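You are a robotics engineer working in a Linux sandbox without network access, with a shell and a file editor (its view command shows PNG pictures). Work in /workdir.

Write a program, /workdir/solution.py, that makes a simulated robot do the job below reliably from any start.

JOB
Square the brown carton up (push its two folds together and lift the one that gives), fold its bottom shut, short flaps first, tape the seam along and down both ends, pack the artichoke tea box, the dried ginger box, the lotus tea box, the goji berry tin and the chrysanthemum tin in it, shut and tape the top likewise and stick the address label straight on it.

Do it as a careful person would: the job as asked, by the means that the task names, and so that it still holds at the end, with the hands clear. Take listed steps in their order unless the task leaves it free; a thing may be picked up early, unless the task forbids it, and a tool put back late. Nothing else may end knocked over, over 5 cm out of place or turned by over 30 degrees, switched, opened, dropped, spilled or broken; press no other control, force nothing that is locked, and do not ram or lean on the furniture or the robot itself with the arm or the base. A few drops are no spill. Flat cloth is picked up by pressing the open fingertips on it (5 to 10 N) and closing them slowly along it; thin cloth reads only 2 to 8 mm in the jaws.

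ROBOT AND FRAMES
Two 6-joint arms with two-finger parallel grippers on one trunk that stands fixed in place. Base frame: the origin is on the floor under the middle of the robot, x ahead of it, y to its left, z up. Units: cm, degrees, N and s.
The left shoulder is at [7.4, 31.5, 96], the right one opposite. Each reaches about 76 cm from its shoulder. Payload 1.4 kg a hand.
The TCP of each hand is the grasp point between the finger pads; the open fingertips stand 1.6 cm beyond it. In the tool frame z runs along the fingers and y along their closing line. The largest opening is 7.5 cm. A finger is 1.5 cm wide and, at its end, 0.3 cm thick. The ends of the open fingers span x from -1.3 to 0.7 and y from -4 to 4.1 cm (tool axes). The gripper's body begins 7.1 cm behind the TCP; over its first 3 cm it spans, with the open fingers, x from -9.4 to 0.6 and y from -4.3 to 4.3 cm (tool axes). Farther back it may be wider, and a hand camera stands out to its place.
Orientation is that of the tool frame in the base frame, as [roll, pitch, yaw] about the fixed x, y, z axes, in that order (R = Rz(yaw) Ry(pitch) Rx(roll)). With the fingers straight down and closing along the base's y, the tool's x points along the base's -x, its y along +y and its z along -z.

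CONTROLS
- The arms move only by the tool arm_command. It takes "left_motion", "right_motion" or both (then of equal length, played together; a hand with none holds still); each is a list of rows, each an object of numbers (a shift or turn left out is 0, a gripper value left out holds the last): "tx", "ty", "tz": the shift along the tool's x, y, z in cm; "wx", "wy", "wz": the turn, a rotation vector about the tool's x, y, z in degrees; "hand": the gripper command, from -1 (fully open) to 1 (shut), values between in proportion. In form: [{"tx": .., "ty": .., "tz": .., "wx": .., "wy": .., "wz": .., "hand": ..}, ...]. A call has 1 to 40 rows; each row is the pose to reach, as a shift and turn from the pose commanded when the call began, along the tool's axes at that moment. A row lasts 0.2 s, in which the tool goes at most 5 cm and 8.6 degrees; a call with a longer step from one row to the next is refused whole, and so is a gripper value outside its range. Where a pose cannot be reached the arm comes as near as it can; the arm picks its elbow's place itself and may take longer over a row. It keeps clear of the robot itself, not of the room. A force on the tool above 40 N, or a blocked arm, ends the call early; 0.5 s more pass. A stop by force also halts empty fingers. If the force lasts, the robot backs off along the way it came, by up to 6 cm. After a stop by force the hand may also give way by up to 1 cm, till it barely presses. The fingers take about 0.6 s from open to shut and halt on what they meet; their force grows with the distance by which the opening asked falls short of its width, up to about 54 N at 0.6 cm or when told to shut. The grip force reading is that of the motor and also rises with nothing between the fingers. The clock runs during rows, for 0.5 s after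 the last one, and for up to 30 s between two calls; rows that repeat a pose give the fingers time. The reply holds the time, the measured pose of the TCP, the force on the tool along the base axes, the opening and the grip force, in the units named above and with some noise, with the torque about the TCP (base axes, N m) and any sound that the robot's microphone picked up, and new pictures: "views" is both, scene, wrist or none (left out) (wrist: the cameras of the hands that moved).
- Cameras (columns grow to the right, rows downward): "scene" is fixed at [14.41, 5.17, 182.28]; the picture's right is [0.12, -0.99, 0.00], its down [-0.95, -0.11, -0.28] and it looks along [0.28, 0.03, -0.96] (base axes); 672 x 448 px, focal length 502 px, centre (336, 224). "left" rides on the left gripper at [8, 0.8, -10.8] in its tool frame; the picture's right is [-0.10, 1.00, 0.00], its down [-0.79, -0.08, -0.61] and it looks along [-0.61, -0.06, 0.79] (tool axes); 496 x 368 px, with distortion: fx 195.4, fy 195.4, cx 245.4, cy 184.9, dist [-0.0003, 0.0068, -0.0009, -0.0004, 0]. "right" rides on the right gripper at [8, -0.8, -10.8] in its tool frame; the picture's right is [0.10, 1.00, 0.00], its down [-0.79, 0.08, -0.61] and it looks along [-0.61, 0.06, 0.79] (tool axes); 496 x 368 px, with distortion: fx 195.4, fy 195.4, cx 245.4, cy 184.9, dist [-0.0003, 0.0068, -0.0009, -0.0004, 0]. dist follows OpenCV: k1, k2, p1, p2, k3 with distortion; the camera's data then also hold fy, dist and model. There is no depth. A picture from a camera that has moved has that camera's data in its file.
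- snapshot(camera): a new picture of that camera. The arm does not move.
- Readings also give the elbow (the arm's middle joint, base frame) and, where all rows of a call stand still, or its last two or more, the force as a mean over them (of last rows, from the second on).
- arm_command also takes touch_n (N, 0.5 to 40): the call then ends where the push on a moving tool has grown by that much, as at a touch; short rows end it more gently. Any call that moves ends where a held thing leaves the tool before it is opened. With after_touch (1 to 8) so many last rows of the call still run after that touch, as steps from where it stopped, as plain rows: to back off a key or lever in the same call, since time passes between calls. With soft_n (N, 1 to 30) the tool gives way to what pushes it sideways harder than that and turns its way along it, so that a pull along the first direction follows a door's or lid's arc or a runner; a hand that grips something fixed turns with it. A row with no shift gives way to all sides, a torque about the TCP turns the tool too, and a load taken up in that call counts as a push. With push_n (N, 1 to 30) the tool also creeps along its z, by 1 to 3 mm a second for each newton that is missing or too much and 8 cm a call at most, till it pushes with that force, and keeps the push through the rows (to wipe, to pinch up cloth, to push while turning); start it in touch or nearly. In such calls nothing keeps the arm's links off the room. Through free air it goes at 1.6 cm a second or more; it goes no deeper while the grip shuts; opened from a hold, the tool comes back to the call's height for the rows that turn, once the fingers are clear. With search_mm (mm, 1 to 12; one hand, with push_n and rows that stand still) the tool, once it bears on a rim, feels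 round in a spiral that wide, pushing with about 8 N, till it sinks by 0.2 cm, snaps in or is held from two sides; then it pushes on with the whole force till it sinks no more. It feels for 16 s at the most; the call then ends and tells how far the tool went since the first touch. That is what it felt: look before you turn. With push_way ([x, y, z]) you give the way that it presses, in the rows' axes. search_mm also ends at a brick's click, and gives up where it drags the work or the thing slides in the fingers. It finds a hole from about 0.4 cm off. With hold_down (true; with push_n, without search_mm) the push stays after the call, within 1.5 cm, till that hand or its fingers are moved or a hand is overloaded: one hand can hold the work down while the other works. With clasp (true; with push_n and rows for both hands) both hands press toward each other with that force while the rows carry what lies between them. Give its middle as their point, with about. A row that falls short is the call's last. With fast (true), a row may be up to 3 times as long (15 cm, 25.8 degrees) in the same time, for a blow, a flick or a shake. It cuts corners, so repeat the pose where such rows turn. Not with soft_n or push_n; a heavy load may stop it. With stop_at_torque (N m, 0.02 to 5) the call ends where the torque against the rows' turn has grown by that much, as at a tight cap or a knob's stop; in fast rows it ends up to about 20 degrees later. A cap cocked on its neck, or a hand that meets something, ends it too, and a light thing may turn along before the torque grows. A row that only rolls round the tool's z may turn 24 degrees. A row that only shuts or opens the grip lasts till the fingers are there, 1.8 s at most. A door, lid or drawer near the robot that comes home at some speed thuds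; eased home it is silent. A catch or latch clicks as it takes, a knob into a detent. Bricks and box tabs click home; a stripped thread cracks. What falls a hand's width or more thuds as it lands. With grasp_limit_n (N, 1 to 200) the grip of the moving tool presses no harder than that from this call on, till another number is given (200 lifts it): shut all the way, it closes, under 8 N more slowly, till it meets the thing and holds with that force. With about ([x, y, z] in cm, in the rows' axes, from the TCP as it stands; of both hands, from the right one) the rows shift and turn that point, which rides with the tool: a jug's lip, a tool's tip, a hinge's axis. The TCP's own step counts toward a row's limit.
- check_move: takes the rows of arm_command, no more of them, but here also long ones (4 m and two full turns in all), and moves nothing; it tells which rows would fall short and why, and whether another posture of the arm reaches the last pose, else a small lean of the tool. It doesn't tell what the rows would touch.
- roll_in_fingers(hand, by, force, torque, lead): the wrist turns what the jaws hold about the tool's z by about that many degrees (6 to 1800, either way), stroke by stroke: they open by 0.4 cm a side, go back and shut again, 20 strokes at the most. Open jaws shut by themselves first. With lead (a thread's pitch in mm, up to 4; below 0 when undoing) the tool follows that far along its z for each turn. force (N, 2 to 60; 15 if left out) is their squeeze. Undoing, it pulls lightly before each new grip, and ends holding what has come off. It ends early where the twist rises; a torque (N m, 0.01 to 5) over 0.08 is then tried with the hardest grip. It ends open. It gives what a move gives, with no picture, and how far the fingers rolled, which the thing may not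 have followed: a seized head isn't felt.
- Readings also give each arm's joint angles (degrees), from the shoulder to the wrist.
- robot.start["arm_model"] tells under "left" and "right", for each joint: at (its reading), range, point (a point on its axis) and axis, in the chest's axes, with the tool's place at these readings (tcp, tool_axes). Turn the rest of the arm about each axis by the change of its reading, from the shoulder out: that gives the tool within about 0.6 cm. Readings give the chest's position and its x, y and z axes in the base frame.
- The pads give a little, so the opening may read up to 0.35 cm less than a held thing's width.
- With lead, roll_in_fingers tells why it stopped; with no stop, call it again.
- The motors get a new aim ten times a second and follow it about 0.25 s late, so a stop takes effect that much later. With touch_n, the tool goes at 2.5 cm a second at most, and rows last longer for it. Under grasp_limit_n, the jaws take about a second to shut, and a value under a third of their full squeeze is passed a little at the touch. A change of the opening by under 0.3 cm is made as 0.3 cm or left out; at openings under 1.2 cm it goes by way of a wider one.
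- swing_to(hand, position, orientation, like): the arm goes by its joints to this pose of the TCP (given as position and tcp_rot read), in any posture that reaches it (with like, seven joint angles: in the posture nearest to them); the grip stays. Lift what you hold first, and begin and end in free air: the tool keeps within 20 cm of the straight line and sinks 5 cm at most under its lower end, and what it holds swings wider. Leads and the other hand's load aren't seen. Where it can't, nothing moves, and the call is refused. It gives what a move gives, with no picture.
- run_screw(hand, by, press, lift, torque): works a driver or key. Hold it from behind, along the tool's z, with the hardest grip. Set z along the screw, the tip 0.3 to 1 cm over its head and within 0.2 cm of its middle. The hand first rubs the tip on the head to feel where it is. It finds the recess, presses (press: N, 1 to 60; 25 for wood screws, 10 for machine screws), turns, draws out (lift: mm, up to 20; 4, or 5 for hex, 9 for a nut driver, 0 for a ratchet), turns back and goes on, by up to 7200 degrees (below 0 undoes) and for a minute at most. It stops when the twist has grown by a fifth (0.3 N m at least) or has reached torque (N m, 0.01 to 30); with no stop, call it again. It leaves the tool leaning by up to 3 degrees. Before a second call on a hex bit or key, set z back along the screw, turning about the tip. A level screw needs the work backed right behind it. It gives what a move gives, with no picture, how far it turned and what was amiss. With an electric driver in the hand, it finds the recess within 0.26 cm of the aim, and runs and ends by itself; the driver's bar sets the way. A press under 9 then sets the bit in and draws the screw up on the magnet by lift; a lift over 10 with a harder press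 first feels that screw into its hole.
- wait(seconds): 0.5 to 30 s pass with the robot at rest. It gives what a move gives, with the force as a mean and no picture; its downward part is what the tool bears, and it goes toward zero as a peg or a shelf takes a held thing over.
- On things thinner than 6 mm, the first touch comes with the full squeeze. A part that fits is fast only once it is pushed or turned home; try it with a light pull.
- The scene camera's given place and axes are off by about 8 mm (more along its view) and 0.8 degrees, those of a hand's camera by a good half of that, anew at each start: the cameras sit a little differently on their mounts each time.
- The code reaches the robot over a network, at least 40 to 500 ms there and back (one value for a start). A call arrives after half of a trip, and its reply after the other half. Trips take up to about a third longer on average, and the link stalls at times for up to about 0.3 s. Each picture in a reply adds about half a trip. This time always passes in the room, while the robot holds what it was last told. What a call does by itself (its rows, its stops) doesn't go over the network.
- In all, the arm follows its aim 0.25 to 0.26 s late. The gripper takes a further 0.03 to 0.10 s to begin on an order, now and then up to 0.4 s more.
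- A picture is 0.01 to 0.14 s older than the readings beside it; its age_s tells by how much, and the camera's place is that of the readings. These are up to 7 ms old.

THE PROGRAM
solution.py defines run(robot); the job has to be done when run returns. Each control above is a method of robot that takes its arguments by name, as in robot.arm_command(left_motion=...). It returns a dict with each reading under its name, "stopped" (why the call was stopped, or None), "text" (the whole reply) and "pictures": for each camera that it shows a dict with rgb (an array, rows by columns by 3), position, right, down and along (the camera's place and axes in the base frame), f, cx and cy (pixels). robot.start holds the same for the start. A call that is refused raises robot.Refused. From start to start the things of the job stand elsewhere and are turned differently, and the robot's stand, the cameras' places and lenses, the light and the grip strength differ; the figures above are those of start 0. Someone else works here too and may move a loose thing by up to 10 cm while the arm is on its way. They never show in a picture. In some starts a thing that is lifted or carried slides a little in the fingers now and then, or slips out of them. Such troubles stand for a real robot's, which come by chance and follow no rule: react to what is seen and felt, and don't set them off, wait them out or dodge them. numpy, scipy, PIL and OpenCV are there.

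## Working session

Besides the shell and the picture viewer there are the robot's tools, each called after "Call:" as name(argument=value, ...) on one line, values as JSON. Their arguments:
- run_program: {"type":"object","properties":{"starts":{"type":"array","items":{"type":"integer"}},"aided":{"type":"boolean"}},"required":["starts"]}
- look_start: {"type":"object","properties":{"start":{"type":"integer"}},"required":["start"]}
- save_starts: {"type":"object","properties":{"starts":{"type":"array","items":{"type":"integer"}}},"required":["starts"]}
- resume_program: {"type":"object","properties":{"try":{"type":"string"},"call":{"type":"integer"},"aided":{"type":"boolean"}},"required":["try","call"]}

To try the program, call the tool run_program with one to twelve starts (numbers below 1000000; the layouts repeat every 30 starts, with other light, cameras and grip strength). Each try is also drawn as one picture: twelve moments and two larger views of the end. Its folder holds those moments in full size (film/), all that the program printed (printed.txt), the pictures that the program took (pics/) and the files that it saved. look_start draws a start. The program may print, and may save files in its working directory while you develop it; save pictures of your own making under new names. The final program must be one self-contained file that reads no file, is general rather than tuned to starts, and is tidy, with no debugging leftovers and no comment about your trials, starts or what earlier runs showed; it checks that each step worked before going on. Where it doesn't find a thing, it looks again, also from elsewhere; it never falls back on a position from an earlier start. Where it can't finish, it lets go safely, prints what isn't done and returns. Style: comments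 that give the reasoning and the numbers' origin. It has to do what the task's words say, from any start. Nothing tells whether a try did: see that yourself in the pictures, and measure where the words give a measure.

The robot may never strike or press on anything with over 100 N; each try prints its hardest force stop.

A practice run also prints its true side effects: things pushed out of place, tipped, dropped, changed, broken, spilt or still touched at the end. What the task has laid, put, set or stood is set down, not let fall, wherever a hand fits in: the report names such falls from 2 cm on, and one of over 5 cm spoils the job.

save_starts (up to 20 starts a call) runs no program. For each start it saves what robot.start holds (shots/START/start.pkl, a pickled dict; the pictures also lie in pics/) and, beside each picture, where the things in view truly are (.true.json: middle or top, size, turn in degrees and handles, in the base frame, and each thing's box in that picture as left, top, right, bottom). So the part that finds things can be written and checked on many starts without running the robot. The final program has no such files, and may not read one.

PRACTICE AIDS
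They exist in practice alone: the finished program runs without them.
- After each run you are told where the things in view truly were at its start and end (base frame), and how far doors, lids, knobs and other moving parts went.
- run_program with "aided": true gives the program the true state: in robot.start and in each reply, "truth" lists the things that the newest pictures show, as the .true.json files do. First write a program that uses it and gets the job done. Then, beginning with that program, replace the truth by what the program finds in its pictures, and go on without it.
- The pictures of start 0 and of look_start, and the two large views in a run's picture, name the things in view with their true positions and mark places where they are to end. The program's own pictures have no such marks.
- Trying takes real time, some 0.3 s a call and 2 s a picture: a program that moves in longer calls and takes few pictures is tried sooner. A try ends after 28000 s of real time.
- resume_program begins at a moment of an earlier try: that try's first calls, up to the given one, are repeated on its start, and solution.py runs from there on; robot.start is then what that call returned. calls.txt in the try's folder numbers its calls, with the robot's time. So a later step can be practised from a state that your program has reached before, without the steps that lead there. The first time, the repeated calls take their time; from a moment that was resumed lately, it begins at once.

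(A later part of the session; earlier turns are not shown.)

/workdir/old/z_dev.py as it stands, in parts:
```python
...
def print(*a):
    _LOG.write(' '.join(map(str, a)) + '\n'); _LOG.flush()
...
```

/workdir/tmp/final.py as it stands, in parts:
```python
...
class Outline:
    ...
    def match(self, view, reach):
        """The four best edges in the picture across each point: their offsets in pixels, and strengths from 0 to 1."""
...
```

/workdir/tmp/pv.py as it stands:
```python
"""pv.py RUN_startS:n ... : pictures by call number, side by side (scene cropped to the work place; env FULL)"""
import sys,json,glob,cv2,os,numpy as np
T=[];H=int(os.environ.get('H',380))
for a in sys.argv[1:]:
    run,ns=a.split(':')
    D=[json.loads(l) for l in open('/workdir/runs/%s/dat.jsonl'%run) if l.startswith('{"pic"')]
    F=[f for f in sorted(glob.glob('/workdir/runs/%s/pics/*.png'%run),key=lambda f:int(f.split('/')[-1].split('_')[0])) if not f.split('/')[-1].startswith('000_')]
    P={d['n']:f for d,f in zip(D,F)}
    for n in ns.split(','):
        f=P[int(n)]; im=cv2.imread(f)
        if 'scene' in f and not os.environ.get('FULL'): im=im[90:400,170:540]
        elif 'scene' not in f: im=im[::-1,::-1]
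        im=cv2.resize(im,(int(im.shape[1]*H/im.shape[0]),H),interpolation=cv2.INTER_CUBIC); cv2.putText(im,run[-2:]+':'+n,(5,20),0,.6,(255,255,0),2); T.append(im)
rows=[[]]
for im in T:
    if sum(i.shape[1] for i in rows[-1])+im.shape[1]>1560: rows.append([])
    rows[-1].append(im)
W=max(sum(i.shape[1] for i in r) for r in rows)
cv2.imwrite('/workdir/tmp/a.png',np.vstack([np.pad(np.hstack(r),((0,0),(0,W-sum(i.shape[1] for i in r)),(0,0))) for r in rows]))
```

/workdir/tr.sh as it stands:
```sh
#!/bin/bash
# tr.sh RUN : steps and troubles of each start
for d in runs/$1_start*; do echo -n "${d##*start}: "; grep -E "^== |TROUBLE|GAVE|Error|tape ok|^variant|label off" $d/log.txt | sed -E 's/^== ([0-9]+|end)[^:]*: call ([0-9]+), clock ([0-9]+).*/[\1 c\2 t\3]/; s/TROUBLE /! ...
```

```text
truly, at the end (base frame, cm): brown carton middle [47.9, -0.9, 79.2], turned -119.0 degrees; address label middle [44.2, 2.0, 84.5], turned -32.0 degrees; red tape gun middle [34.1, 28.5, 76.9], turned -88.0 degrees; brown carton left top flap middle [44.9, 9.6, 83.9], turned to 90.0 degrees (shut 90.0, open 0.0); label feeder middle [55.3, -31.5, 77.7], turned -90.0 degrees; brown carton back top flap middle [38.2, 5.3, 84.3], turned to 90.2 degrees (shut 90.0, open 0.0); brown carton back wall middle [34.9, 7.1, 79.2], turned to 87.8 degrees (shut 90.0, open 0.0); brown carton right wall middle [35.9, -6.6, 79.2], turned to 92.2 degrees (shut 90.0, open 0.0); brown carton left wall middle [46.9, 12.8, 79.2], turned to 92.2 degrees (shut 90.0, open 0.0); brown carton right top flap middle [37.9, -3.4, 83.9], turned to 90.0 degrees (shut 90.0, open 0.0); herb order board middle [52.8, 26.5, 74.4], turned -90.0 degrees; brown carton front top flap middle [44.6, 0.9, 84.3], turned to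 90.3 degrees (shut 90.0, open 0.0)
truly, parts that move: brown carton right bottom flap turns from 90 (shut) to 0 (open) degrees: -0 at the start, -0 to 129.3 on the way, 89.7 at the end; brown carton back bottom flap turns from 90 (shut) to 0 (open) degrees: 0 at the start, -19.7 to 90.3 on the way, 90 at the end; brown carton back wall turns from 90 (shut) to 0 (open) degrees: 178 at the start, 45 to 178 on the way, 87.8 at the end; brown carton back top flap turns from 90 (shut) to 0 (open) degrees: 0 at the start, -1.1 to 90.3 on the way, 90.2 at the end; water cooler cool paddle turns from 0 (shut) to 22 (open) degrees: -0 at the start, -0 to -0 on the way, -0 at the end; brown carton left bottom flap turns from 90 (shut) to 0 (open) degrees: 0 at the start, 0 to 127.1 on the way, 89.7 at the end; brown carton right wall turns from 90 (shut) to 0 (open) degrees: 2 at the start, 2 to 135 on the way, 92.2 at the end; brown carton left wall turns from 90 (shut) to 0 (open) degrees: 2 at the start, 2 to 117.1 on the way, 92.2 at the end

start 451: the program ran to its end; ended at 767 s after 472 calls; force stops 0; side effects: none; picture: runs/062_start451/film.png
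truly, at the start (base frame, cm): brown carton middle [36.8, 4.4, 74.2], turned -75.0 degrees; artichoke tea box middle [60.1, 35.8, 76.8], turned -89.0 degrees; brown carton inside top [32.5, 3.2, 81.8], turned -75.0 degrees; dried ginger box middle [52.7, 35.6, 76.8], turned -89.0 degrees; lotus tea box middle [45.3, 35.5, 76.8], turned -89.0 degrees; goji berry tin middle [58.2, 25.0, 76.8], turned -89.0 degrees; chrysanthemum tin middle [48.2, 24.7, 76.8], turned -89.0 degrees; address label middle [47.1, -29.7, 81.5], turned -127.0 degrees; label feeder middle [49.2, -31.3, 77.7], turned -127.0 degrees; brown carton right bottom flap middle [33.5, -15.7, 74.4], turned to -0.0 degrees (shut 90.0, open 0.0); red tape gun middle [34.3, 34.0, 76.9], turned -90.0 degrees; brown carton back bottom flap middle [32.2, -12.4, 75.1], turned to 0.0 degrees (shut 90.0, open 0.0); brown carton right wall middle [41.7, -13.5, 74.4], turned to 2.0 degrees (shut 90.0, open 0.0); brown carton back wall middle [40.8, -10.1, 75.1], turned to 178.0 degrees (shut 90.0, open 0.0); brown carton back top flap middle [49.3, -7.8, 75.1], turned to 0.0 degrees (shut 90.0, open 0.0); blue napkin middle [70.1, -37.8, 75.8], its own corners [[74.7, -37.8, 74.1], [74.7, -45.5, 76.3], [63.4, -31.6, 74.1], [72.3, -28.6, 74.1]], 19% lying open
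truly, at the end (base frame, cm): brown carton middle [47.5, 2.4, 79.2], turned -119.0 degrees; address label middle [43.8, 5.3, 84.5], turned -31.0 degrees; red tape gun middle [34.5, 34.1, 76.9], turned -89.0 degrees; label feeder middle [49.2, -31.3, 77.7], turned -127.0 degrees; brown carton left top flap middle [44.3, 12.9, 83.9], turned to 90.0 degrees (shut 90.0, open 0.0); brown carton back top flap middle [37.6, 8.4, 84.3], turned to 90.3 degrees (shut 90.0, open 0.0); brown carton back wall middle [34.3, 10.3, 79.2], turned to 87.7 degrees (shut 90.0, open 0.0); brown carton left wall middle [46.2, 16.1, 79.2], turned to 92.3 degrees (shut 90.0, open 0.0); herb order board middle [53.0, 30.7, 74.4], turned -89.0 degrees; brown carton right wall middle [35.5, -3.5, 79.2], turned to 92.3 degrees (shut 90.0, open 0.0); brown carton front top flap middle [44.1, 4.2, 84.3], turned to 90.3 degrees (shut 90.0, open 0.0); brown carton right top flap middle [37.5, -0.2, 83.9], turned to 90.0 degrees (shut 90.0, open 0.0)
truly, parts that move: brown carton right bottom flap turns from 90 (shut) to 0 (open) degrees: -0 at the start, -0 to 133.7 on the way, 89.7 at the end; brown carton back bottom flap turns from 90 (shut) to 0 (open) degrees: 0 at the start, -21.2 to 90.2 on the way, 90.1 at the end; brown carton right wall turns from 90 (shut) to 0 (open) degrees: 2 at the start, 2 to 135 on the way, 92.3 at the end; brown carton back wall turns from 90 (shut) to 0 (open) degrees: 178 at the start, 45 to 178 on the way, 87.7 at the end; brown carton back top flap turns from 90 (shut) to 0 (open) degrees: 0 at the start, -0.8 to 90.3 on the way, 90.3 at the end; brown carton left wall turns from 90 (shut) to 0 (open) degrees: 2 at the start, 2 to 115.1 on the way, 92.3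 at the end; brown carton left top flap turns from 90 (shut) to 0 (open) degrees: 0 at the start, -4.3 to 126.1 on the way, 90 at the end; brown carton front top flap turns from 90 (shut) to 0 (open) degrees: 0 at the start, -17.3 to 90.3 on the way, 90.3 at the end

start 452: the program ran to its end; ended at 774 s after 483 calls; force stops 0; side effects: none; picture: runs/062_start452/film.png
truly, at the start (base frame, cm): brown carton middle [41.8, 1.0, 74.2], turned -90.0 degrees; artichoke tea box middle [49.6, 37.0, 76.8], turned -5.0 degrees; brown carton inside top [37.3, 1.0, 81.8], turned -90.0 degrees; dried ginger box middle [49.0, 29.6, 76.8], turned -5.0 degrees; lotus tea box middle [48.4, 22.2, 76.8], turned -5.0 degrees; goji berry tin middle [60.2, 33.9, 76.8], turned -5.0 degrees; chrysanthemum tin middle [59.4, 23.9, 76.8], turned -5.0 degrees; address label middle [52.7, -31.5, 81.5], turned -90.0 degrees; brown carton right bottom flap middle [33.3, -17.5, 74.4], turned to -0.0 degrees (shut 90.0, open 0.0); label feeder middle [55.3, -31.5, 77.7], turned -90.0 degrees; brown carton right wall middle [41.8, -17.5, 74.4], turned to 2.0 degrees (shut 90.0, open 0.0); brown carton back bottom flap middle [32.9, -14.0, 75.1], turned to 0.0 degrees (shut 90.0, open 0.0); brown carton back wall middle [41.8, -14.0, 75.1], turned to 178.0 degrees (shut 90.0, open 0.0); red tape gun middle [34.3, 29.0, 76.9], turned -90.0 degrees; brown carton back top flap middle [50.7, -14.0, 75.1], turned to 0.0 degrees (shut 90.0, open 0.0); herb order board middle [54.0, 29.4, 74.4], turned -5.0 degrees
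truly, at the end (base frame, cm): brown carton middle [46.9, -2.7, 79.2], turned -120.0 degrees; address label middle [43.1, 0.1, 84.5], turned -31.0 degrees; red tape gun middle [35.8, 29.3, 76.9], turned -89.0 degrees; brown carton left top flap middle [44.0, 7.9, 83.9], turned to 90.0 degrees (shut 90.0, open 0.0); brown carton back top flap middle [37.2, 3.6, 84.3], turned to 90.2 degrees (shut 90.0, open 0.0); brown carton left wall middle [46.0, 11.1, 79.2], turned to 92.4 degrees (shut 90.0, open 0.0); brown carton back wall middle [33.9, 5.5, 79.2], turned to 87.6 degrees (shut 90.0, open 0.0); herb order board middle [54.0, 29.4, 74.4], turned -5.0 degrees; brown carton right wall middle [34.8, -8.3, 79.2], turned to 92.4 degrees (shut 90.0, open 0.0); brown carton right top flap middle [36.9, -5.0, 83.9], turned to 90.0 degrees (shut 90.0, open 0.0); label feeder middle [55.3, -31.5, 77.7], turned -90.0 degrees; brown carton front top flap middle [43.6, -0.8, 84.3], turned to 90.3 degrees (shut 90.0, open 0.0); water cooler cool paddle middle [59.4, 59.5, 80.1], turned to -0.0 degrees (shut 0.0, open 22.0)
truly, parts that move: brown carton right bottom flap turns from 90 (shut) to 0 (open) degrees: -0 at the start, -0 to 133.9 on the way, 89.7 at the end; brown carton right wall turns from 90 (shut) to 0 (open) degrees: 2 at the start, 2 to 135 on the way, 92.4 at the end; brown carton back bottom flap turns from 90 (shut) to 0 (open) degrees: 0 at the start, -21.9 to 90.3 on the way, 90 at the end; brown carton back wall turns from 90 (shut) to 0 (open) degrees: 178 at the start, 45 to 178 on the way, 87.6 at the end; brown carton back top flap turns from 90 (shut) to 0 (open) degrees: 0 at the start, -1.1 to 90.3 on the way, 90.2 at the end; brown carton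 left bottom flap turns from 90 (shut) to 0 (open) degrees: 0 at the start, 0 to 130.5 on the way, 89.7 at the end; brown carton left wall turns from 90 (shut) to 0 (open) degrees: 2 at the start, 2 to 120.9 on the way, 92.4 at the end; brown carton left top flap turns from 90 (shut) to 0 (open) degrees: 0 at the start, -2.1 to 124.9 on the way, 90 at the end

start 455: the program ran to its end; ended at 860 s after 491 calls; force stops 0; side effects: none; picture: runs/062_start455/film.png
truly, at the start (base frame, cm): brown carton middle [38.2, 3.7, 74.2], turned -80.0 degrees; artichoke tea box middle [60.0, 36.5, 76.8], turned -90.0 degrees; brown carton inside top [33.8, 2.9, 81.8], turned -80.0 degrees; dried ginger box middle [52.6, 36.5, 76.8], turned -90.0 degrees; lotus tea box middle [45.2, 36.5, 76.8], turned -90.0 degrees; goji berry tin middle [57.8, 25.7, 76.8], turned -90.0 degrees; chrysanthemum tin middle [47.8, 25.7, 76.8], turned -90.0 degrees; address label middle [49.2, -30.4, 81.5], turned -70.0 degrees; label feeder middle [51.6, -29.5, 77.7], turned -70.0 degrees; brown carton right bottom flap middle [32.9, -16.0, 74.4], turned to -0.0 degrees (shut 90.0, open 0.0); brown carton back bottom flap middle [32.0, -12.6, 75.1], turned to 0.0 degrees (shut 90.0, open 0.0); brown carton right wall middle [41.3, -14.6, 74.4], turned to 2.0 degrees (shut 90.0, open 0.0); red tape gun middle [34.3, 34.0, 76.9], turned -90.0 degrees; brown carton back wall middle [40.7, -11.1, 75.1], turned to 178.0 degrees (shut 90.0, open 0.0); water cooler cool paddle middle [59.4, 64.5, 80.1], turned to -0.0 degrees (shut 0.0, open 22.0); brown carton back top flap middle [49.5, -9.6, 75.1], turned to 0.0 degrees (shut 90.0, open 0.0)
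truly, at the end (base frame, cm): brown carton middle [46.6, 2.2, 79.2], turned -119.0 degrees; address label middle [42.8, 5.0, 84.5], turned -29.0 degrees; red tape gun middle [35.0, 34.4, 76.9], turned -90.0 degrees; brown carton left top flap middle [43.5, 12.8, 83.9], turned to 90.0 degrees (shut 90.0, open 0.0); brown carton back top flap middle [36.9, 8.4, 84.3], turned to 90.2 degrees (shut 90.0, open 0.0); brown carton back wall middle [33.5, 10.3, 79.2], turned to 87.7 degrees (shut 90.0, open 0.0); brown carton left wall middle [45.5, 16.0, 79.2], turned to 92.3 degrees (shut 90.0, open 0.0); label feeder middle [51.6, -29.5, 77.7], turned -70.0 degrees; herb order board middle [52.8, 31.5, 74.4], turned -90.0 degrees; brown carton front top flap middle [43.3, 4.1, 84.3], turned to 90.3 degrees (shut 90.0, open 0.0); brown carton right top flap middle [36.6, -0.2, 83.9], turned to 90.0 degrees (shut 90.0, open 0.0); brown carton right wall middle [34.6, -3.5, 79.2], turned to 92.3 degrees (shut 90.0, open 0.0)
truly, parts that move: brown carton right bottom flap turns from 90 (shut) to 0 (open) degrees: -0 at the start, -0.1 to 135.6 on the way, 89.7 at the end; brown carton back bottom flap turns from 90 (shut) to 0 (open) degrees: 0 at the start, -20.6 to 90.3 on the way, 90 at the end; brown carton right wall turns from 90 (shut) to 0 (open) degrees: 2 at the start, 2 to 135 on the way, 92.3 at the end; brown carton back wall turns from 90 (shut) to 0 (open) degrees: 178 at the start, 45 to 178 on the way, 87.7 at the end; water cooler cool paddle turns from 0 (shut) to 22 (open) degrees: -0 at the start, -0 to -0 on the way, -0 at the end; brown carton back top flap turns from 90 (shut) to 0 (open) degrees: 0 at the start, -0.3 to 90.3 on the way, 90.2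 at the end; brown carton left bottom flap turns from 90 (shut) to 0 (open) degrees: 0 at the start, 0 to 129.5 on the way, 89.7 at the end; brown carton left wall turns from 90 (shut) to 0 (open) degrees: 2 at the start, 2 to 124 on the way, 92.3 at the end

start 457: the program ran to its end; ended at 812 s after 513 calls; force stops 0; side effects: none; picture: runs/062_start457/film.png
truly, at the start (base frame, cm): brown carton middle [31.1, 0.5, 74.2], turned -84.0 degrees; artichoke tea box middle [55.0, 31.5, 76.8], turned -90.0 degrees; brown carton inside top [26.6, 0.0, 81.8], turned -84.0 degrees; dried ginger box middle [47.6, 31.5, 76.8], turned -90.0 degrees; lotus tea box middle [40.2, 31.5, 76.8], turned -90.0 degrees; goji berry tin middle [52.8, 20.7, 76.8], turned -90.0 degrees; chrysanthemum tin middle [42.8, 20.7, 76.8], turned -90.0 degrees; address label middle [41.8, -35.3, 81.5], turned -66.0 degrees; brown carton front bottom flap middle [22.2, -0.5, 74.2], turned to 0.0 degrees (shut 90.0, open 0.0); brown carton back bottom flap middle [23.8, -15.4, 75.1], turned to 0.0 degrees (shut 90.0, open 0.0); brown carton back wall middle [32.6, -14.4, 75.1], turned to 178.0 degrees (shut 90.0, open 0.0); brown carton left bottom flap middle [22.3, 3.1, 74.8], turned to 0.0 degrees (shut 90.0, open 0.0); brown carton left wall middle [30.7, 4.0, 74.8], turned to 2.0 degrees (shut 90.0, open 0.0); brown carton front top flap middle [39.9, 1.4, 74.2], turned to 0.0 degrees (shut 90.0, open 0.0); brown carton back top flap middle [41.5, -13.5, 75.1], turned to 0.0 degrees (shut 90.0, open 0.0); brown carton left top flap middle [39.2, 4.9, 74.8], turned to 0.0 degrees (shut 90.0, open 0.0)
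truly, at the end (base frame, cm): brown carton middle [44.5, 1.5, 79.4], turned -113.0 degrees; address label middle [40.6, 3.2, 84.7], turned -24.0 degrees; red tape gun middle [29.4, 29.9, 76.9], turned -89.0 degrees; label feeder middle [44.2, -34.3, 77.7], turned -66.0 degrees; brown carton left top flap middle [40.4, 11.3, 84.3], turned to 90.0 degrees (shut 90.0, open 0.0); brown carton left wall middle [41.9, 14.9, 79.6], turned to 90.3 degrees (shut 90.0, open 0.0); brown carton back top flap middle [34.0, 6.1, 84.5], turned to 90.2 degrees (shut 90.0, open 0.0); herb order board middle [48.0, 26.7, 74.4], turned -90.0 degrees; brown carton back wall middle [30.5, 7.7, 79.5], turned to 89.7 degrees (shut 90.0, open 0.0); brown carton right wall middle [33.1, -5.7, 79.2], turned to 90.3 degrees (shut 90.0, open 0.0); brown carton right top flap middle [34.6, -2.2, 84.0], turned to 90.0 degrees (shut 90.0, open 0.0); brown carton front top flap middle [41.0, 2.9, 84.5], turned to 90.3 degrees (shut 90.0, open 0.0); water cooler cool paddle middle [54.4, 59.5, 80.1], turned to -0.0 degrees (shut 0.0, open 22.0)
truly, parts that move: brown carton front bottom flap turns from 90 (shut) to 0 (open) degrees: 0 at the start, -0.6 to 90.3 on the way, 90 at the end; brown carton back bottom flap turns from 90 (shut) to 0 (open) degrees: 0 at the start, -19.3 to 90.3 on the way, 90 at the end; brown carton back wall turns from 90 (shut) to 0 (open) degrees: 178 at the start, 45 to 178 on the way, 89.7 at the end; brown carton left bottom flap turns from 90 (shut) to 0 (open) degrees: 0 at the start, 0 to 129.2 on the way, 89.7 at the end; brown carton left wall turns from 90 (shut) to 0 (open) degrees: 2 at the start, 2 to 123.9 on the way, 90.3 at the end; brown carton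 front top flap turns from 90 (shut) to 0 (open) degrees: 0 at the start, -19.1 to 90.3 on the way, 90.3 at the end; brown carton back top flap turns from 90 (shut) to 0 (open) degrees: 0 at the start, -1.3 to 90.3 on the way, 90.2 at the end; brown carton left top flap turns from 90 (shut) to 0 (open) degrees: 0 at the start, -2.1 to 128.2 on the way, 90 at the end

start 458: the program ran to its end; ended at 973 s after 474 calls; force stops 0; side effects: none; picture: runs/062_start458/film.png
truly, at the start (base frame, cm): brown carton middle [46.8, 6.0, 74.2], turned -90.0 degrees; artichoke tea box middle [65.0, 36.5, 76.8], turned -90.0 degrees; brown carton inside top [42.3, 6.0, 81.8], turned -90.0 degrees; dried ginger box middle [57.6, 36.5, 76.8], turned -90.0 degrees; lotus tea box middle [50.2, 36.5, 76.8], turned -90.0 degrees; goji berry tin middle [62.8, 25.7, 76.8], turned -90.0 degrees; chrysanthemum tin middle [52.8, 25.7, 76.8], turned -90.0 degrees; address label middle [56.0, -27.0, 81.5], turned -74.0 degrees; red tape gun middle [39.3, 34.0, 76.9], turned -90.0 degrees; brown carton back bottom flap middle [37.9, -9.0, 75.1], turned to 0.0 degrees (shut 90.0, open 0.0); brown carton right bottom flap middle [38.3, -12.5, 74.4], turned to -0.0 degrees (shut 90.0, open 0.0); brown carton front bottom flap middle [37.9, 6.0, 74.2], turned to 0.0 degrees (shut 90.0, open 0.0); brown carton left bottom flap middle [38.3, 9.5, 74.8], turned to 0.0 degrees (shut 90.0, open 0.0); brown carton back wall middle [46.8, -9.0, 75.1], turned to 178.0 degrees (shut 90.0, open 0.0); brown carton right wall middle [46.8, -12.5, 74.4], turned to 2.0 degrees (shut 90.0, open 0.0); brown carton left wall middle [46.8, 9.5, 74.8], turned to 2.0 degrees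 (shut 90.0, open 0.0)
truly, at the end (base frame, cm): brown carton middle [51.2, 0.9, 79.2], turned -120.0 degrees; address label middle [47.2, 3.5, 84.5], turned -30.0 degrees; red tape gun middle [39.6, 34.1, 76.9], turned -90.0 degrees; brown carton back top flap middle [41.4, 7.1, 84.3], turned to 90.2 degrees (shut 90.0, open 0.0); brown carton back wall middle [38.1, 9.0, 79.2], turned to 88.5 degrees (shut 90.0, open 0.0); brown carton left top flap middle [48.3, 11.4, 83.9], turned to 90.0 degrees (shut 90.0, open 0.0); brown carton left wall middle [50.3, 14.6, 79.2], turned to 91.5 degrees (shut 90.0, open 0.0); brown carton right wall middle [39.1, -4.7, 79.2], turned to 91.5 degrees (shut 90.0, open 0.0); label feeder middle [58.5, -26.3, 77.7], turned -74.0 degrees; brown carton right top flap middle [41.1, -1.5, 83.9], turned to 90.0 degrees (shut 90.0, open 0.0); herb order board middle [57.8, 31.5, 74.4], turned -90.0 degrees; brown carton front top flap middle [47.9, 2.8, 84.3], turned to 90.3 degrees (shut 90.0, open 0.0)
truly, parts that move: brown carton back bottom flap turns from 90 (shut) to 0 (open) degrees: 0 at the start, -21.1 to 90.3 on the way, 90 at the end; brown carton right bottom flap turns from 90 (shut) to 0 (open) degrees: -0 at the start, -1.2 to 136.9 on the way, 89.7 at the end; brown carton front bottom flap turns from 90 (shut) to 0 (open) degrees: 0 at the start, -1.8 to 90.3 on the way, 90 at the end; brown carton left bottom flap turns from 90 (shut) to 0 (open) degrees: 0 at the start, 0 to 133.7 on the way, 89.7 at the end; brown carton back wall turns from 90 (shut) to 0 (open) degrees: 178 at the start, 45 to 178 on the way, 88.5 at the end; brown carton right wall turns from 90 (shut) to 0 (open) degrees: 2 at the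 start, 2 to 135 on the way, 91.5 at the end; brown carton left wall turns from 90 (shut) to 0 (open) degrees: 2 at the start, 2 to 116.2 on the way, 91.5 at the end; brown carton left top flap turns from 90 (shut) to 0 (open) degrees: 0 at the start, -3.9 to 126 on the way, 90 at the end

start 460: the program ran to its end; ended at 891 s after 501 calls; force stops 0; side effects: none; picture: runs/062_start460/film.png
truly, at the start (base frame, cm): brown carton middle [46.8, 6.0, 74.2], turned -90.0 degrees; artichoke tea box middle [65.0, 36.5, 76.8], turned -90.0 degrees; brown carton inside top [42.3, 6.0, 81.8], turned -90.0 degrees; dried ginger box middle [57.6, 36.5, 76.8], turned -90.0 degrees; lotus tea box middle [50.2, 36.5, 76.8], turned -90.0 degrees; goji berry tin middle [62.8, 25.7, 76.8], turned -90.0 degrees; chrysanthemum tin middle [52.8, 25.7, 76.8], turned -90.0 degrees; address label middle [57.7, -26.5, 81.5], turned -90.0 degrees; brown carton back bottom flap middle [37.9, -9.0, 75.1], turned to 0.0 degrees (shut 90.0, open 0.0); brown carton front bottom flap middle [37.9, 6.0, 74.2], turned to 0.0 degrees (shut 90.0, open 0.0); brown carton left bottom flap middle [38.3, 9.5, 74.8], turned to 0.0 degrees (shut 90.0, open 0.0); brown carton back wall middle [46.8, -9.0, 75.1], turned to 178.0 degrees (shut 90.0, open 0.0); brown carton left wall middle [46.8, 9.5, 74.8], turned to 2.0 degrees (shut 90.0, open 0.0); brown carton back top flap middle [55.7, -9.0, 75.1], turned to 0.0 degrees (shut 90.0, open 0.0); brown carton front top flap middle [55.7, 6.0, 74.2], turned to 0.0 degrees (shut 90.0, open 0.0); brown carton left top flap middle [55.3, 9.5, 74.8], turned to 0.0 degrees (shut 90.0, open 0.0)
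truly, at the end (base frame, cm): brown carton middle [49.2, -2.1, 79.2], turned -122.0 degrees; address label middle [45.5, 0.7, 84.5], turned -32.0 degrees; red tape gun middle [39.6, 34.0, 76.9], turned -90.0 degrees; brown carton right wall middle [37.0, -7.3, 79.2], turned to 92.4 degrees (shut 90.0, open 0.0); brown carton left top flap middle [46.7, 8.6, 83.9], turned to 90.0 degrees (shut 90.0, open 0.0); brown carton back top flap middle [39.8, 4.5, 84.3], turned to 90.2 degrees (shut 90.0, open 0.0); brown carton back wall middle [36.6, 6.6, 79.2], turned to 87.6 degrees (shut 90.0, open 0.0); brown carton right top flap middle [39.1, -4.1, 83.9], turned to 90.0 degrees (shut 90.0, open 0.0); brown carton left wall middle [48.8, 11.7, 79.2], turned to 92.4 degrees (shut 90.0, open 0.0); herb order board middle [57.8, 31.5, 74.4], turned -90.0 degrees; label feeder middle [60.3, -26.5, 77.7], turned -90.0 degrees; brown carton front top flap middle [46.0, -0.1, 84.3], turned to 90.3 degrees (shut 90.0, open 0.0)
truly, parts that move: brown carton back bottom flap turns from 90 (shut) to 0 (open) degrees: 0 at the start, -19.4 to 90.3 on the way, 90 at the end; brown carton front bottom flap turns from 90 (shut) to 0 (open) degrees: 0 at the start, 0 to 90.3 on the way, 90 at the end; brown carton left bottom flap turns from 90 (shut) to 0 (open) degrees: 0 at the start, 0 to 129.6 on the way, 89.7 at the end; brown carton back wall turns from 90 (shut) to 0 (open) degrees: 178 at the start, 45 to 178 on the way, 87.6 at the end; brown carton left wall turns from 90 (shut) to 0 (open) degrees: 2 at the start, 2 to 103.7 on the way, 92.4 at the end; brown carton back top flap turns from 90 (shut) to 0 (open) degrees: 0 at the start, -0.7 to 90.3 on the way, 90.2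 at the end; brown carton front top flap turns from 90 (shut) to 0 (open) degrees: 0 at the start, -16.4 to 90.3 on the way, 90.3 at the end; brown carton left top flap turns from 90 (shut) to 0 (open) degrees: 0 at the start, -4.5 to 126.3 on the way, 90 at the end

start 462: the program ran to its end; ended at 968 s after 536 calls; force stops 0; side effects: none; picture: runs/062_start462/film.png
truly, at the start (base frame, cm): brown carton middle [46.8, 1.1, 74.2], turned -90.0 degrees; brown carton inside top [42.3, 1.1, 81.8], turned -90.0 degrees; dried ginger box middle [57.6, 31.5, 76.8], turned -90.0 degrees; lotus tea box middle [50.2, 31.5, 76.8], turned -90.0 degrees; goji berry tin middle [62.8, 20.7, 76.8], turned -90.0 degrees; chrysanthemum tin middle [52.8, 20.7, 76.8], turned -90.0 degrees; address label middle [57.6, -30.8, 81.5], turned -84.0 degrees; brown carton right bottom flap middle [38.3, -17.4, 74.4], turned to -0.0 degrees (shut 90.0, open 0.0); brown carton back bottom flap middle [37.9, -13.9, 75.1], turned to 0.0 degrees (shut 90.0, open 0.0); brown carton right wall middle [46.8, -17.5, 74.4], turned to 2.0 degrees (shut 90.0, open 0.0); label feeder middle [60.1, -30.6, 77.7], turned -84.0 degrees; brown carton back wall middle [46.8, -13.9, 75.1], turned to 178.0 degrees (shut 90.0, open 0.0); red tape gun middle [39.3, 29.0, 76.9], turned -90.0 degrees; water cooler cool paddle middle [64.3, 59.5, 80.1], turned to -0.0 degrees (shut 0.0, open 22.0); brown carton back top flap middle [55.7, -13.9, 75.1], turned to 0.0 degrees (shut 90.0, open 0.0)
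truly, at the end (base frame, cm): brown carton middle [48.6, -3.5, 79.2], turned -124.0 degrees; address label middle [44.8, -0.3, 84.5], turned -35.0 degrees; red tape gun middle [40.1, 29.2, 76.9], turned -89.0 degrees; brown carton right wall middle [36.2, -8.2, 79.2], turned to 92.4 degrees (shut 90.0, open 0.0); brown carton right top flap middle [38.5, -5.2, 83.9], turned to 90.0 degrees (shut 90.0, open 0.0); brown carton back top flap middle [39.4, 3.5, 84.3], turned to 90.2 degrees (shut 90.0, open 0.0); brown carton back wall middle [36.3, 5.6, 79.2], turned to 87.6 degrees (shut 90.0, open 0.0); brown carton left top flap middle [46.5, 7.2, 83.9], turned to 90.0 degrees (shut 90.0, open 0.0); brown carton left wall middle [48.7, 10.3, 79.2], turned to 92.4 degrees (shut 90.0, open 0.0); label feeder middle [60.1, -30.6, 77.7], turned -84.0 degrees; herb order board middle [57.8, 26.5, 74.4], turned -90.0 degrees; brown carton front top flap middle [45.5, -1.4, 84.3], turned to 90.3 degrees (shut 90.0, open 0.0)
truly, parts that move: brown carton right bottom flap turns from 90 (shut) to 0 (open) degrees: -0 at the start, -0 to 134.5 on the way, 89.7 at the end; brown carton back bottom flap turns from 90 (shut) to 0 (open) degrees: 0 at the start, -21.9 to 90.3 on the way, 90 at the end; brown carton right wall turns from 90 (shut) to 0 (open) degrees: 2 at the start, 2 to 135 on the way, 92.4 at the end; brown carton back wall turns from 90 (shut) to 0 (open) degrees: 178 at the start, 45 to 178 on the way, 87.6 at the end; water cooler cool paddle turns from 0 (shut) to 22 (open) degrees: -0 at the start, -0 to -0 on the way, -0 at the end; brown carton back top flap turns from 90 (shut) to 0 (open) degrees: 0 at the start, -0.6 to 90.3 on the way, 90.2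 at the end; brown carton left bottom flap turns from 90 (shut) to 0 (open) degrees: 0 at the start, 0 to 128.4 on the way, 89.7 at the end; brown carton left wall turns from 90 (shut) to 0 (open) degrees: 2 at the start, 2 to 135 on the way, 92.4 at the end

start 464: the program ran to its end; ended at 851 s after 471 calls; force stops 0; side effects: none; picture: runs/062_start464/film.png
truly, at the start (base frame, cm): brown carton middle [41.4, 4.5, 74.2], turned -88.0 degrees; artichoke tea box middle [65.0, 36.5, 76.8], turned -90.0 degrees; brown carton inside top [36.9, 4.4, 81.8], turned -88.0 degrees; dried ginger box middle [57.6, 36.5, 76.8], turned -90.0 degrees; lotus tea box middle [50.2, 36.5, 76.8], turned -90.0 degrees; goji berry tin middle [62.8, 25.7, 76.8], turned -90.0 degrees; chrysanthemum tin middle [52.8, 25.7, 76.8], turned -90.0 degrees; address label middle [55.2, -31.3, 81.5], turned -78.0 degrees; brown carton back bottom flap middle [33.1, -10.8, 75.1], turned to 0.0 degrees (shut 90.0, open 0.0); brown carton front bottom flap middle [32.5, 4.2, 74.2], turned to 0.0 degrees (shut 90.0, open 0.0); brown carton left bottom flap middle [32.8, 7.7, 74.8], turned to 0.0 degrees (shut 90.0, open 0.0); brown carton back wall middle [42.0, -10.4, 75.1], turned to 178.0 degrees (shut 90.0, open 0.0); brown carton left wall middle [41.3, 8.0, 74.8], turned to 2.0 degrees (shut 90.0, open 0.0); brown carton back top flap middle [50.8, -10.1, 75.1], turned to 0.0 degrees (shut 90.0, open 0.0); brown carton front top flap middle [50.3, 4.9, 74.2], turned to 0.0 degrees (shut 90.0, open 0.0); brown carton left top flap middle [49.8, 8.4, 74.8], turned to 0.0 degrees (shut 90.0, open 0.0)
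truly, at the end (base frame, cm): brown carton middle [49.2, -1.1, 79.2], turned -125.0 degrees; address label middle [45.6, 2.0, 84.5], turned -35.0 degrees; red tape gun middle [39.5, 34.2, 76.9], turned -89.0 degrees; brown carton back wall middle [37.0, 8.1, 79.2], turned to 88.0 degrees (shut 90.0, open 0.0); brown carton back top flap middle [40.1, 6.0, 84.3], turned to 90.2 degrees (shut 90.0, open 0.0); brown carton right wall middle [36.7, -5.6, 79.2], turned to 92.0 degrees (shut 90.0, open 0.0); brown carton left top flap middle [47.2, 9.6, 83.9], turned to 90.0 degrees (shut 90.0, open 0.0); brown carton right top flap middle [39.0, -2.6, 83.9], turned to 90.0 degrees (shut 90.0, open 0.0); label feeder middle [57.8, -30.7, 77.7], turned -78.0 degrees; brown carton left wall middle [49.5, 12.7, 79.2], turned to 92.0 degrees (shut 90.0, open 0.0); herb order board middle [57.8, 31.5, 74.4], turned -90.0 degrees; brown carton front top flap middle [46.1, 1.1, 84.3], turned to 90.3 degrees (shut 90.0, open 0.0)
truly, parts that move: brown carton back bottom flap turns from 90 (shut) to 0 (open) degrees: 0 at the start, -21.1 to 90.3 on the way, 90 at the end; brown carton front bottom flap turns from 90 (shut) to 0 (open) degrees: 0 at the start, -1.2 to 90.3 on the way, 90 at the end; brown carton left bottom flap turns from 90 (shut) to 0 (open) degrees: 0 at the start, 0 to 127.6 on the way, 89.7 at the end; brown carton back wall turns from 90 (shut) to 0 (open) degrees: 178 at the start, 45 to 178 on the way, 88 at the end; brown carton left wall turns from 90 (shut) to 0 (open) degrees: 2 at the start, 2 to 135 on the way, 92 at the end; brown carton back top flap turns from 90 (shut) to 0 (open) degrees: 0 at the start, 0 to 90.3 on the way, 90.2 at the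 end; brown carton front top flap turns from 90 (shut) to 0 (open) degrees: 0 at the start, -16.2 to 90.3 on the way, 90.3 at the end; brown carton left top flap turns from 90 (shut) to 0 (open) degrees: 0 at the start, -4 to 128.5 on the way, 90 at the end
```

```bash
cd /workdir; cp old/final_061.py solution.py; md5sum solution.py; ./tr.sh 062 | sed -E 's/\[([0-9]+) c[0-9]+ t[0-9]+\]/\1/g' | cut -c1-420
```

```text
6e574cd8fe6d402d7017c47d67116180  solution.py
104: 2 3 4 5 6 7 8 9 10 11 12 13 14 15 label off 0.2 crooked 0.8 True [end c474 t1000] 
189: 2 3 4 5 6 7 8 9 10 11 12 13 14 15 label off 0.1 crooked 0.1 True [end c490 t809] 
423: 2 3 4 5 6 7 8 9 10 11 12 13 14 15 label off 0.4 crooked 1.6 True [end c443 t809] 
451: 2 3 4 5 6 7 8 9 10 11 12 13 14 15 label off 0.6 crooked 2.5 True [end c472 t766] 
452: 2 3 4 5 6 7 8 9 10 11 12 13 14 15 label off 0.2 crooked 0.6 True [end c483 t774] 
455: 2 3 4 5 6 7 8 9 10 11 12 13 14 15 label off 0.2 crooked 0.0 True [end c491 t860] 
457: 2 3 4 5 6 7 8 9 10 11 12 13 14 15 label off 0.3 crooked 0.7 True [end c513 t812] 
458: 2 3 4 5 6 7 8 9 10 11 12 13 14 15 label off 0.3 crooked 0.3 True [end c474 t972] 
460: 2 3 4 5 6 7 8 9 10 11 12 13 14 15 label off 0.0 crooked 0.2 True [end c501 t891] 
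462: 2 3 4 !tape does not cover seam and both ends 5 6 7 8 9 10 11 12 13 14 15 label off 0.3 crooked 0.2 True [end c536 t968] 
464: 2 3 4 5 6 7 8 9 10 11 12 13 14 15 label off 0.2 crooked 0.2 True [end c471 t851] 
78: 2 3 4 5 6 7 8 9 !dried ginger box has slipped out 10 !goji berry tin has fallen into carton 11 12 13 14 15 label off 0.3 crooked 0.2 True [end c545 t1121] 
```

```bash
cd /workdir; grep -n "goji\|^== \(7\|8\|9\|10\|11\|12\)\|TROUBLE" runs/062_start78/log.txt | cut -c1-200 | tail -32
```

```text
9:5  see goji b q0.82/30  (68.6 21.1 76.8 -0.0) D(-0.8 -0.4 0.0 -0.0)
109:== 7 packing: call 240, clock 489, cpu 61.0
120:== 8 packing: call 262, clock 532, cpu 65.7
131:== 9 packing: call 284, clock 577, cpu 71.6
138:TROUBLE the dried ginger box has slipped out
155:== 10 packing: call 337, clock 674, cpu 88.7
156:grasp goji berry tin [ 15 -15] ease 1.8
157:341  see goji b q0.82/33 0/3 (68.7 20.0 76.8 -0.0) D(-0.9 0.7 0.0 -0.0)
159:344  see goji b q0.68/38 0/3 (69.0 20.1 76.8 -0.0) D(-1.2 0.6 0.0 -0.0)
165:357  see goji b q0.00/0 2/3 NO q0.35   (38.0 -2.6 76.7 53.5) D(-2.6 0.5 0.7 0.0)
167:363  see goji b q0.44/5 0/3 (36.5 -1.8 76.7 53.5) D(-1.1 -0.3 0.7 0.0)
168:TROUBLE the goji berry tin has fallen into the carton
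170:== 11 packing: call 370, clock 735, cpu 98.3
188:== 12 folding the top shut: call 402, clock 799, cpu 108.1
```

```bash
cd /workdir; sed -n '131,187p' runs/062_start78/log.txt | cut -c1-190; python3 - <<'P'
import json
for l in open('/workdir/runs/062_start78/dat.jsonl'):
    d=json.loads(l)
    if 'r' in d and (284<d['n']<300 or 343<d['n']<357) and d['control']!='snapshot':
        r=d['r']; print(d['n'],d['control'][:4],r['clock'],r['left_position'],'w',r['left_width'],'g',r['left_grip_force'],r.get('stopped'),[e[:90] for e in d['extra']])
P
```

```text
== 9 packing: call 284, clock 577, cpu 71.6
grasp dried ginger box [ 0 20] ease 1.1
288  see dried  q0.63/50 1/3 (63.7 31.0 76.8 -90.6) D(-1.1 0.5 0.0 0.6)
289 round |l(-0.1 0.0 0.5) w7.23 D(-1.3 0.5 0.6) t90 (-4.4 34.7 2.8) y37 t0 ftf=-8
291  see dried  q0.60/49 1/3 (63.7 30.9 76.8 -90.5) D(-1.1 0.6 0.0 0.5)
294 grip |l(0.1 0.1 0.2) w5.41 D(-1.3 0.5 0.8) t90 (-4.0 35.1 2.9) y37 t2 ftf=-8
   >> 295 stopped in row 4 (left hand): the held thing left the tool; the commanded pose is now the measured one
TROUBLE the dried ginger box has slipped out
304  see carton q0.73/271 0/3 (45.1 1.2 -36.8) sh92 f[-1,-3,-6,3] D(-0.9 0.6 0.8) t90 ftf=-8
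grasp dried ginger box [ 0 20] ease 0.5
308  see dried  q0.56/51 2/4 (64.3 30.9 76.8 -91.0) D(-1.1 0.5 0.0 1.0)
309 round |l(-0.1 -0.1 0.4) w7.16 D(-0.9 0.6 0.9) t90 (-3.6 35.0 2.8) y37 t0 ftf=-8
311  see dried  q0.68/40 3/4 (64.4 32.7 76.8 -89.0) D(-1.2 -1.3 0.0 -1.0)
316  see dried  q0.83/38 3/4 (64.4 30.8 76.8 -91.7) D(-1.2 0.6 0.0 1.7)
grasp dried ginger box [ 0 20] ease 0.5
319  see dried  q0.57/51 0/4 (64.4 30.9 76.8 -91.2) D(-1.2 0.5 0.0 1.2)
320 round |l(-0.2 -0.1 0.4) w7.16 D(-1.0 0.5 0.9) t90 (-3.7 35.0 2.8) y37 t0 ftf=-8
322  see dried  q0.60/46 1/4 (64.3 30.8 76.8 -90.8) D(-1.0 0.6 0.0 0.8)
325 grip |l(0.1 0.1 0.6) w5.18 D(-1.0 0.5 0.9) t90 (-3.1 35.5 3.0) y37 t5 ftf=-8
330  see carton q0.71/259  (45.1 1.2 -36.6) sh92 f[-1,-2,-6,1] D(-0.9 0.6 0.6) t90 ftf=-8
331 in |l(-0.2 -0.0 -0.4) w4.85 D(-0.9 0.6 0.6) t90 (2.9 -5.7 6.6) y-1 t4 ftf=-8
332 set |l(-0.0 -0.1 1.2) w4.85 D(-0.9 0.5 0.6) t90 (3.0 -5.7 2.9) y-1 t5 ftf=-8
336  see dried  q0.77/22 0/4 (44.4 -5.8 76.7 53.9) D(-0.4 0.6 0.0 -1.9)
336 out |l(0.2 0.1 -0.3) w5.64 D(-0.9 0.5 0.7) t90 (2.9 -5.8 2.7) y-1 t0 ftf=-8
== 10 packing: call 337, clock 674, cpu 88.7
grasp goji berry tin [ 15 -15] ease 1.8
341  see goji b q0.82/33 0/3 (68.7 20.0 76.8 -0.0) D(-0.9 0.7 0.0 -0.0)
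342 round |l(-0.1 0.2 0.4) w7.26 D(-0.9 0.5 0.7) t90 (6.5 29.2 2.8) y37 t0 ftf=-8
344  see goji b q0.68/38 0/3 (69.0 20.1 76.8 -0.0) D(-1.2 0.6 0.0 -0.0)
346 grip |l(-0.0 0.1 0.0) w5.78 D(-0.9 0.5 0.7) t90 (6.6 29.1 2.8) y37 t0 ftf=-8
351  see carton q0.70/267  (45.1 1.1 -36.5) sh92 f[-1,-1,-6,-1] D(-0.9 0.5 0.5) t90 ftf=-8
   >> 352 stopped in row 9 (left hand): the held thing left the tool; the commanded pose is now the measured one
352 in |l(0.0 0.0 0.0) w4.03 D(-0.9 0.5 0.5) t90 (-4.4 -8.4 3.4) y-89 t89 ftf=-8
353 set |l(2.8 -0.2 3.9) D(-0.9 0.5 0.5) t90 (-2.7 -8.4 3.4) y-89 t89 ftf=-8
357  see goji b q0.00/0 2/3 NO q0.35   (38.0 -2.6 76.7 53.5) D(-2.6 0.5 0.7 0.0)
357 out |l(0.2 -0.1 -0.3) w6.07 D(-1.2 0.4 -0.5) t90 (-5.9 -8.4 3.4) y90 t89 ftf=-8
363  see goji b q0.44/5 0/3 (36.5 -1.8 76.7 53.5) D(-1.1 -0.3 0.7 0.0)
TROUBLE the goji berry tin has fallen into the carton
369  see carton q0.70/290 1/3 (44.9 1.2 -37.5) sh92 f[-2,0,-6,2] D(-1.0 0.5 0.5) t90 ftf=-8
== 11 packing: call 370, clock 735, cpu 98.3
grasp artichoke tea box [0 0] ease -1.3
hook artichoke tea box [1.1 1.1 1.1 1.1 1.1 1.2 1.1 1.2]
374  see artich q0.76/47 1/3 (71.3 30.8 76.8 -90.7) D(-1.3 0.7 0.0 0.7)
375 round |l(0.1 -0.0 0.3) D(-1.0 0.5 0.4) t90 (1.6 39.3 2.8) y37 t0 ftf=-8
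377  see artich q0.67/45 1/3 (71.6 30.8 76.8 -86.9) D(-1.6 0.7 0.0 -3.1)
378 drawn |l(-0.2 -0.0 -0.6) D(-1.0 0.5 0.5) t90 (-4.6 34.6 2.8) y41 t0 ftf=-8
382  see artich q0.82/40 0/3 (63.3 30.9 76.8 -86.4) D(-1.1 0.6 0.0 0.4)
grasp artichoke tea box [20 10] ease 3.1
385  see artich q0.67/43 1/3 (63.4 31.1 76.8 -85.9) D(-1.2 0.4 0.0 -0.1)
386 round |l(-0.0 -0.2 0.2) w7.19 D(-1.0 0.5 0.4) t90 (-4.6 34.6 2.8) y41 t0 ftf=-8
388  see artich q0.60/43 0/3 (63.5 31.1 76.8 -86.7) D(-1.3 0.4 0.0 0.7)
390 grip |l(0.2 0.0 0.3) w4.62 D(-1.0 0.5 0.4) t90 (-4.5 35.0 3.0) y59 t7 ftf=-8
395  see carton q0.68/241  (44.7 1.0 -37.8) sh92 f[-3,1,-8,0] D(-1.0 0.7 0.8) t90 ftf=-8
396 in |l(-0.0 -0.2 0.2) w4.49 D(-1.0 0.7 0.8) t90 (-4.5 5.8 8.0) y-0 t7 ftf=-8
397 set |l(0.0 -0.1 0.5) w4.49 D(-1.0 0.6 1.8) t90 (-4.5 5.8 3.0) y-0 t7 ftf=-8
401  see artich q0.81/28 2/3 (45.5 8.0 76.7 46.9) D(-0.9 0.5 0.0 4.1)
401 out |l(0.2 -0.1 -0.3) w5.38 D(-1.4 0.7 1.7) t90 (-4.6 5.8 2.7) y-1 t0 ftf=-8
285 arm_ 578.6 [45.6, 1.25, 95.87] w 6.14 g 0.0 None []
286 arm_ 582.0 [60.5, 35.56, 85.82] w 7.23 g 0.0 None []
289 arm_ 587.6 [63.25, 31.21, 77.66] w 7.23 g 0.0 None []
292 arm_ 592.0 [63.39, 31.09, 77.37] w 5.58 g 7.0 None []
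293 arm_ 593.6 [63.44, 31.02, 77.43] w 5.41 g 7.5 None []
294 arm_ 595.1 [63.44, 31.02, 77.43] w 5.41 g 7.3 None []
295 arm_ 597.4 [63.13, 31.02, 82.3] w 3.3 g 0.0 stopped in row 4 (left hand): the held thing left the tool; the commanded pose is now the measured one []
297 arm_ 600.2 [62.15, 33.08, 87.69] w 0.03 g 0.2 None []
298 swin 601.4 [62.21, 33.02, 87.96] w 0.03 g 0.2 None []
299 swin 602.7 [62.2, 33.03, 87.93] w 0.03 g 0.1 None []
345 arm_ 690.7 [68.29, 20.86, 76.84] w 5.78 g 11.2 None []
346 arm_ 692.2 [68.27, 20.73, 76.78] w 5.78 g 11.9 None []
347 arm_ 694.0 [67.92, 20.75, 82.7] w 5.78 g 11.6 None []
348 arm_ 699.0 [40.87, -4.19, 96.05] w 5.78 g 11.5 None []
352 arm_ 705.7 [38.2, -2.34, 83.16] w 4.03 g 0.0 stopped in row 9 (left hand): the held thing left the tool; the commanded pose is now the measured one []
353 arm_ 708.1 [40.07, -3.86, 81.21] w 0.0 g 20.4 None []
354 arm_ 710.1 [38.65, -2.84, 81.07] w 6.07 g 0.6 None []
355 arm_ 713.0 [40.82, -4.4, 96.13] w 6.07 g 0.1 None []
```

```bash
cd /workdir; cat > tmp/q5.py <<'P'
import glob,re,sys,collections
G=[]
for f in sorted(glob.glob('/workdir/runs/0[3-9]*/log.txt')):
    run=f.split('/')[-2]
    if int(run[:3])<int(sys.argv[1]): continue
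    cur=None
    for l in open(f):
        m=re.match(r'grasp (\w+).*?\[\s*(-?\d+)\s+(-?\d+)\]',l)
        if m: last=(m[1],int(m[2]),int(m[3]))
        m=re.match(r'(\d+) grip \|l\S+ \S+ \S+ w([\d.]+)',l)
        if m and 'last' in dir():
            cur=dict(run=run,n=int(m[1]),name=last[0],yaw=last[1],lean=last[2],w=float(m[2]),slip=None,win=None); G.append(cur)
        m=re.match(r'(\d+) in \|l\S+ \S+ \S+ w([\d.]+)',l)
        if m and cur: cur['win']=float(m[2])
        if cur and ('left the tool' in l or 'slipped out' in l) and not cur['slip']: cur['slip']=l.strip()[:34]
        if re.match(r'\d+ out |== ',l): cur=None
for g in G: g['ex']=g['w']-(5.3 if g['name'] in('goji','chrysanthemum') else 4.6)
print(len(G),'grips')
for g in G:
    if g['slip']: print(g['run'],g['n'],g['name'],g['yaw'],g['lean'],'excess %.2f'%g['ex'],g['slip'])
for tin in (0,1):
  for lean in (0,5,10,15,20):
    S=[g for g in G if abs(g['lean'])==lean and (g['name'] in('goji','chrysanthemum'))==tin]
    if S: print('tin' if tin else 'box','lean',lean,'n',len(S),'slips',sum(bool(g['slip']) for g in S),'excess mean %.2f max %.2f'%(sum(g['ex'] for g in S)/len(S),max(g['ex'] for g in S)))
P
python3 tmp/q5.py 35
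```

```text
362 grips
035_start78 266 lotus 10 0 excess 0.09 >> 267 stopped in row 4 (left hand
038_start78 14 lotus 10 0 excess 0.15 >> 15 stopped in row 4 (left hand)
038_start78 32 dried 0 20 excess 0.65 >> 34 stopped in row 1 (left hand)
039_start100 318 goji 285 15 excess 0.34 >> 319 stopped in row 3 (left hand
039_start108 256 dried 0 20 excess 0.34 >> 257 stopped in row 4 (left hand
039_start91 223 lotus 190 0 excess 0.02 >> 224 stopped in row 4 (left hand
039_start91 284 dried 180 0 excess -0.10 >> 286 stopped in row 7 (left hand
059_start154 258 dried 10 0 excess -0.04 >> 259 stopped in row 4 (left hand
060_start189 260 lotus 180 0 excess -0.09 >> 262 stopped in row 6 (left hand
062_start78 294 dried 0 20 excess 0.81 >> 295 stopped in row 4 (left hand
062_start78 346 goji 15 -15 excess 0.48 >> 352 stopped in row 9 (left hand
box lean 0 n 161 slips 6 excess mean -0.01 max 0.15
box lean 5 n 15 slips 0 excess mean -0.01 max 0.11
box lean 10 n 12 slips 0 excess mean 0.12 max 0.55
box lean 15 n 21 slips 0 excess mean 0.10 max 0.70
box lean 20 n 14 slips 3 excess mean 0.51 max 0.81
tin lean 0 n 114 slips 0 excess mean -0.15 max -0.10
tin lean 5 n 16 slips 0 excess mean -0.09 max 0.01
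tin lean 10 n 3 slips 0 excess mean 0.04 max 0.26
tin lean 15 n 6 slips 2 excess mean 0.24 max 0.48
```

```bash
cd /workdir; FULL=1 H=400 python3 tmp/pv.py 062_start78:344,350,355 2>&1 | tail -2; python3 - <<'P'
import json
D=[json.loads(l) for l in open('/workdir/runs/062_start78/dat.jsonl')]
print([ (d['n'],d['pic']) for d in D if 'pic' in d and 342<d['n']<358][:9] if 0 else [k for k in [d for d in D if 'pic' in d][0]])
P
sed -n 36,51p src/e_truth.py | cut -c1-260
```

```text
      ~^^^^^^^^
KeyError: 355
['pic', 'n', 'tag', 'expect']
def thing_truth(name):
    t = DEV['T'].get({'tape gun': 'red tape gun'}.get(name, name))
    return t and Pose(t['centre'], turn(t['yaw'] * Z)) @ {'tape gun': Pose([14.1, -4.9, 0]), 'address label': Pose(R=turn(90 * Z))}.get(name, Pose())
def off_truth(k):
    if 'brown carton' not in DEV['T']: return ''
    t = carton_truth(k).place
    return 'D%s t%.0f' % (f1([*(k.place.inv() @ t.p)[:2], wrap(yaw_of(t) - yaw_of(k.place))]), DEV['T']['brown carton']['tilt'])
def show(job, tag, *more):
    a, o = job.arms, '%d %s' % (DEV['n'], tag)
    for h in SIDES:
        e = a.tip(h) - a.goal[h] @ TIP
        if a.goal[h].gap(REST[h])[0] > 1: o += ' |%s%s' % (h[0], f1(job.carton.place.R.T @ e)) + (' w%.2f' % a.width(h) if .1 < a.width(h) < 7.3 else '')
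    o += ' ' + off_truth(job.carton)
    for m in more:
        if m in DEV['T']: t = DEV['T'][m]; o += ' %s y%.0f t%.0f' % (f1(job.carton.place.inv() @ vec(*t['centre'])), wrap(t['yaw'] - yaw_of(job.carton.place) - 90, 180), t['tilt'])
    note(o, flaps(), *[m for m in more if m not in DEV['T']])
```

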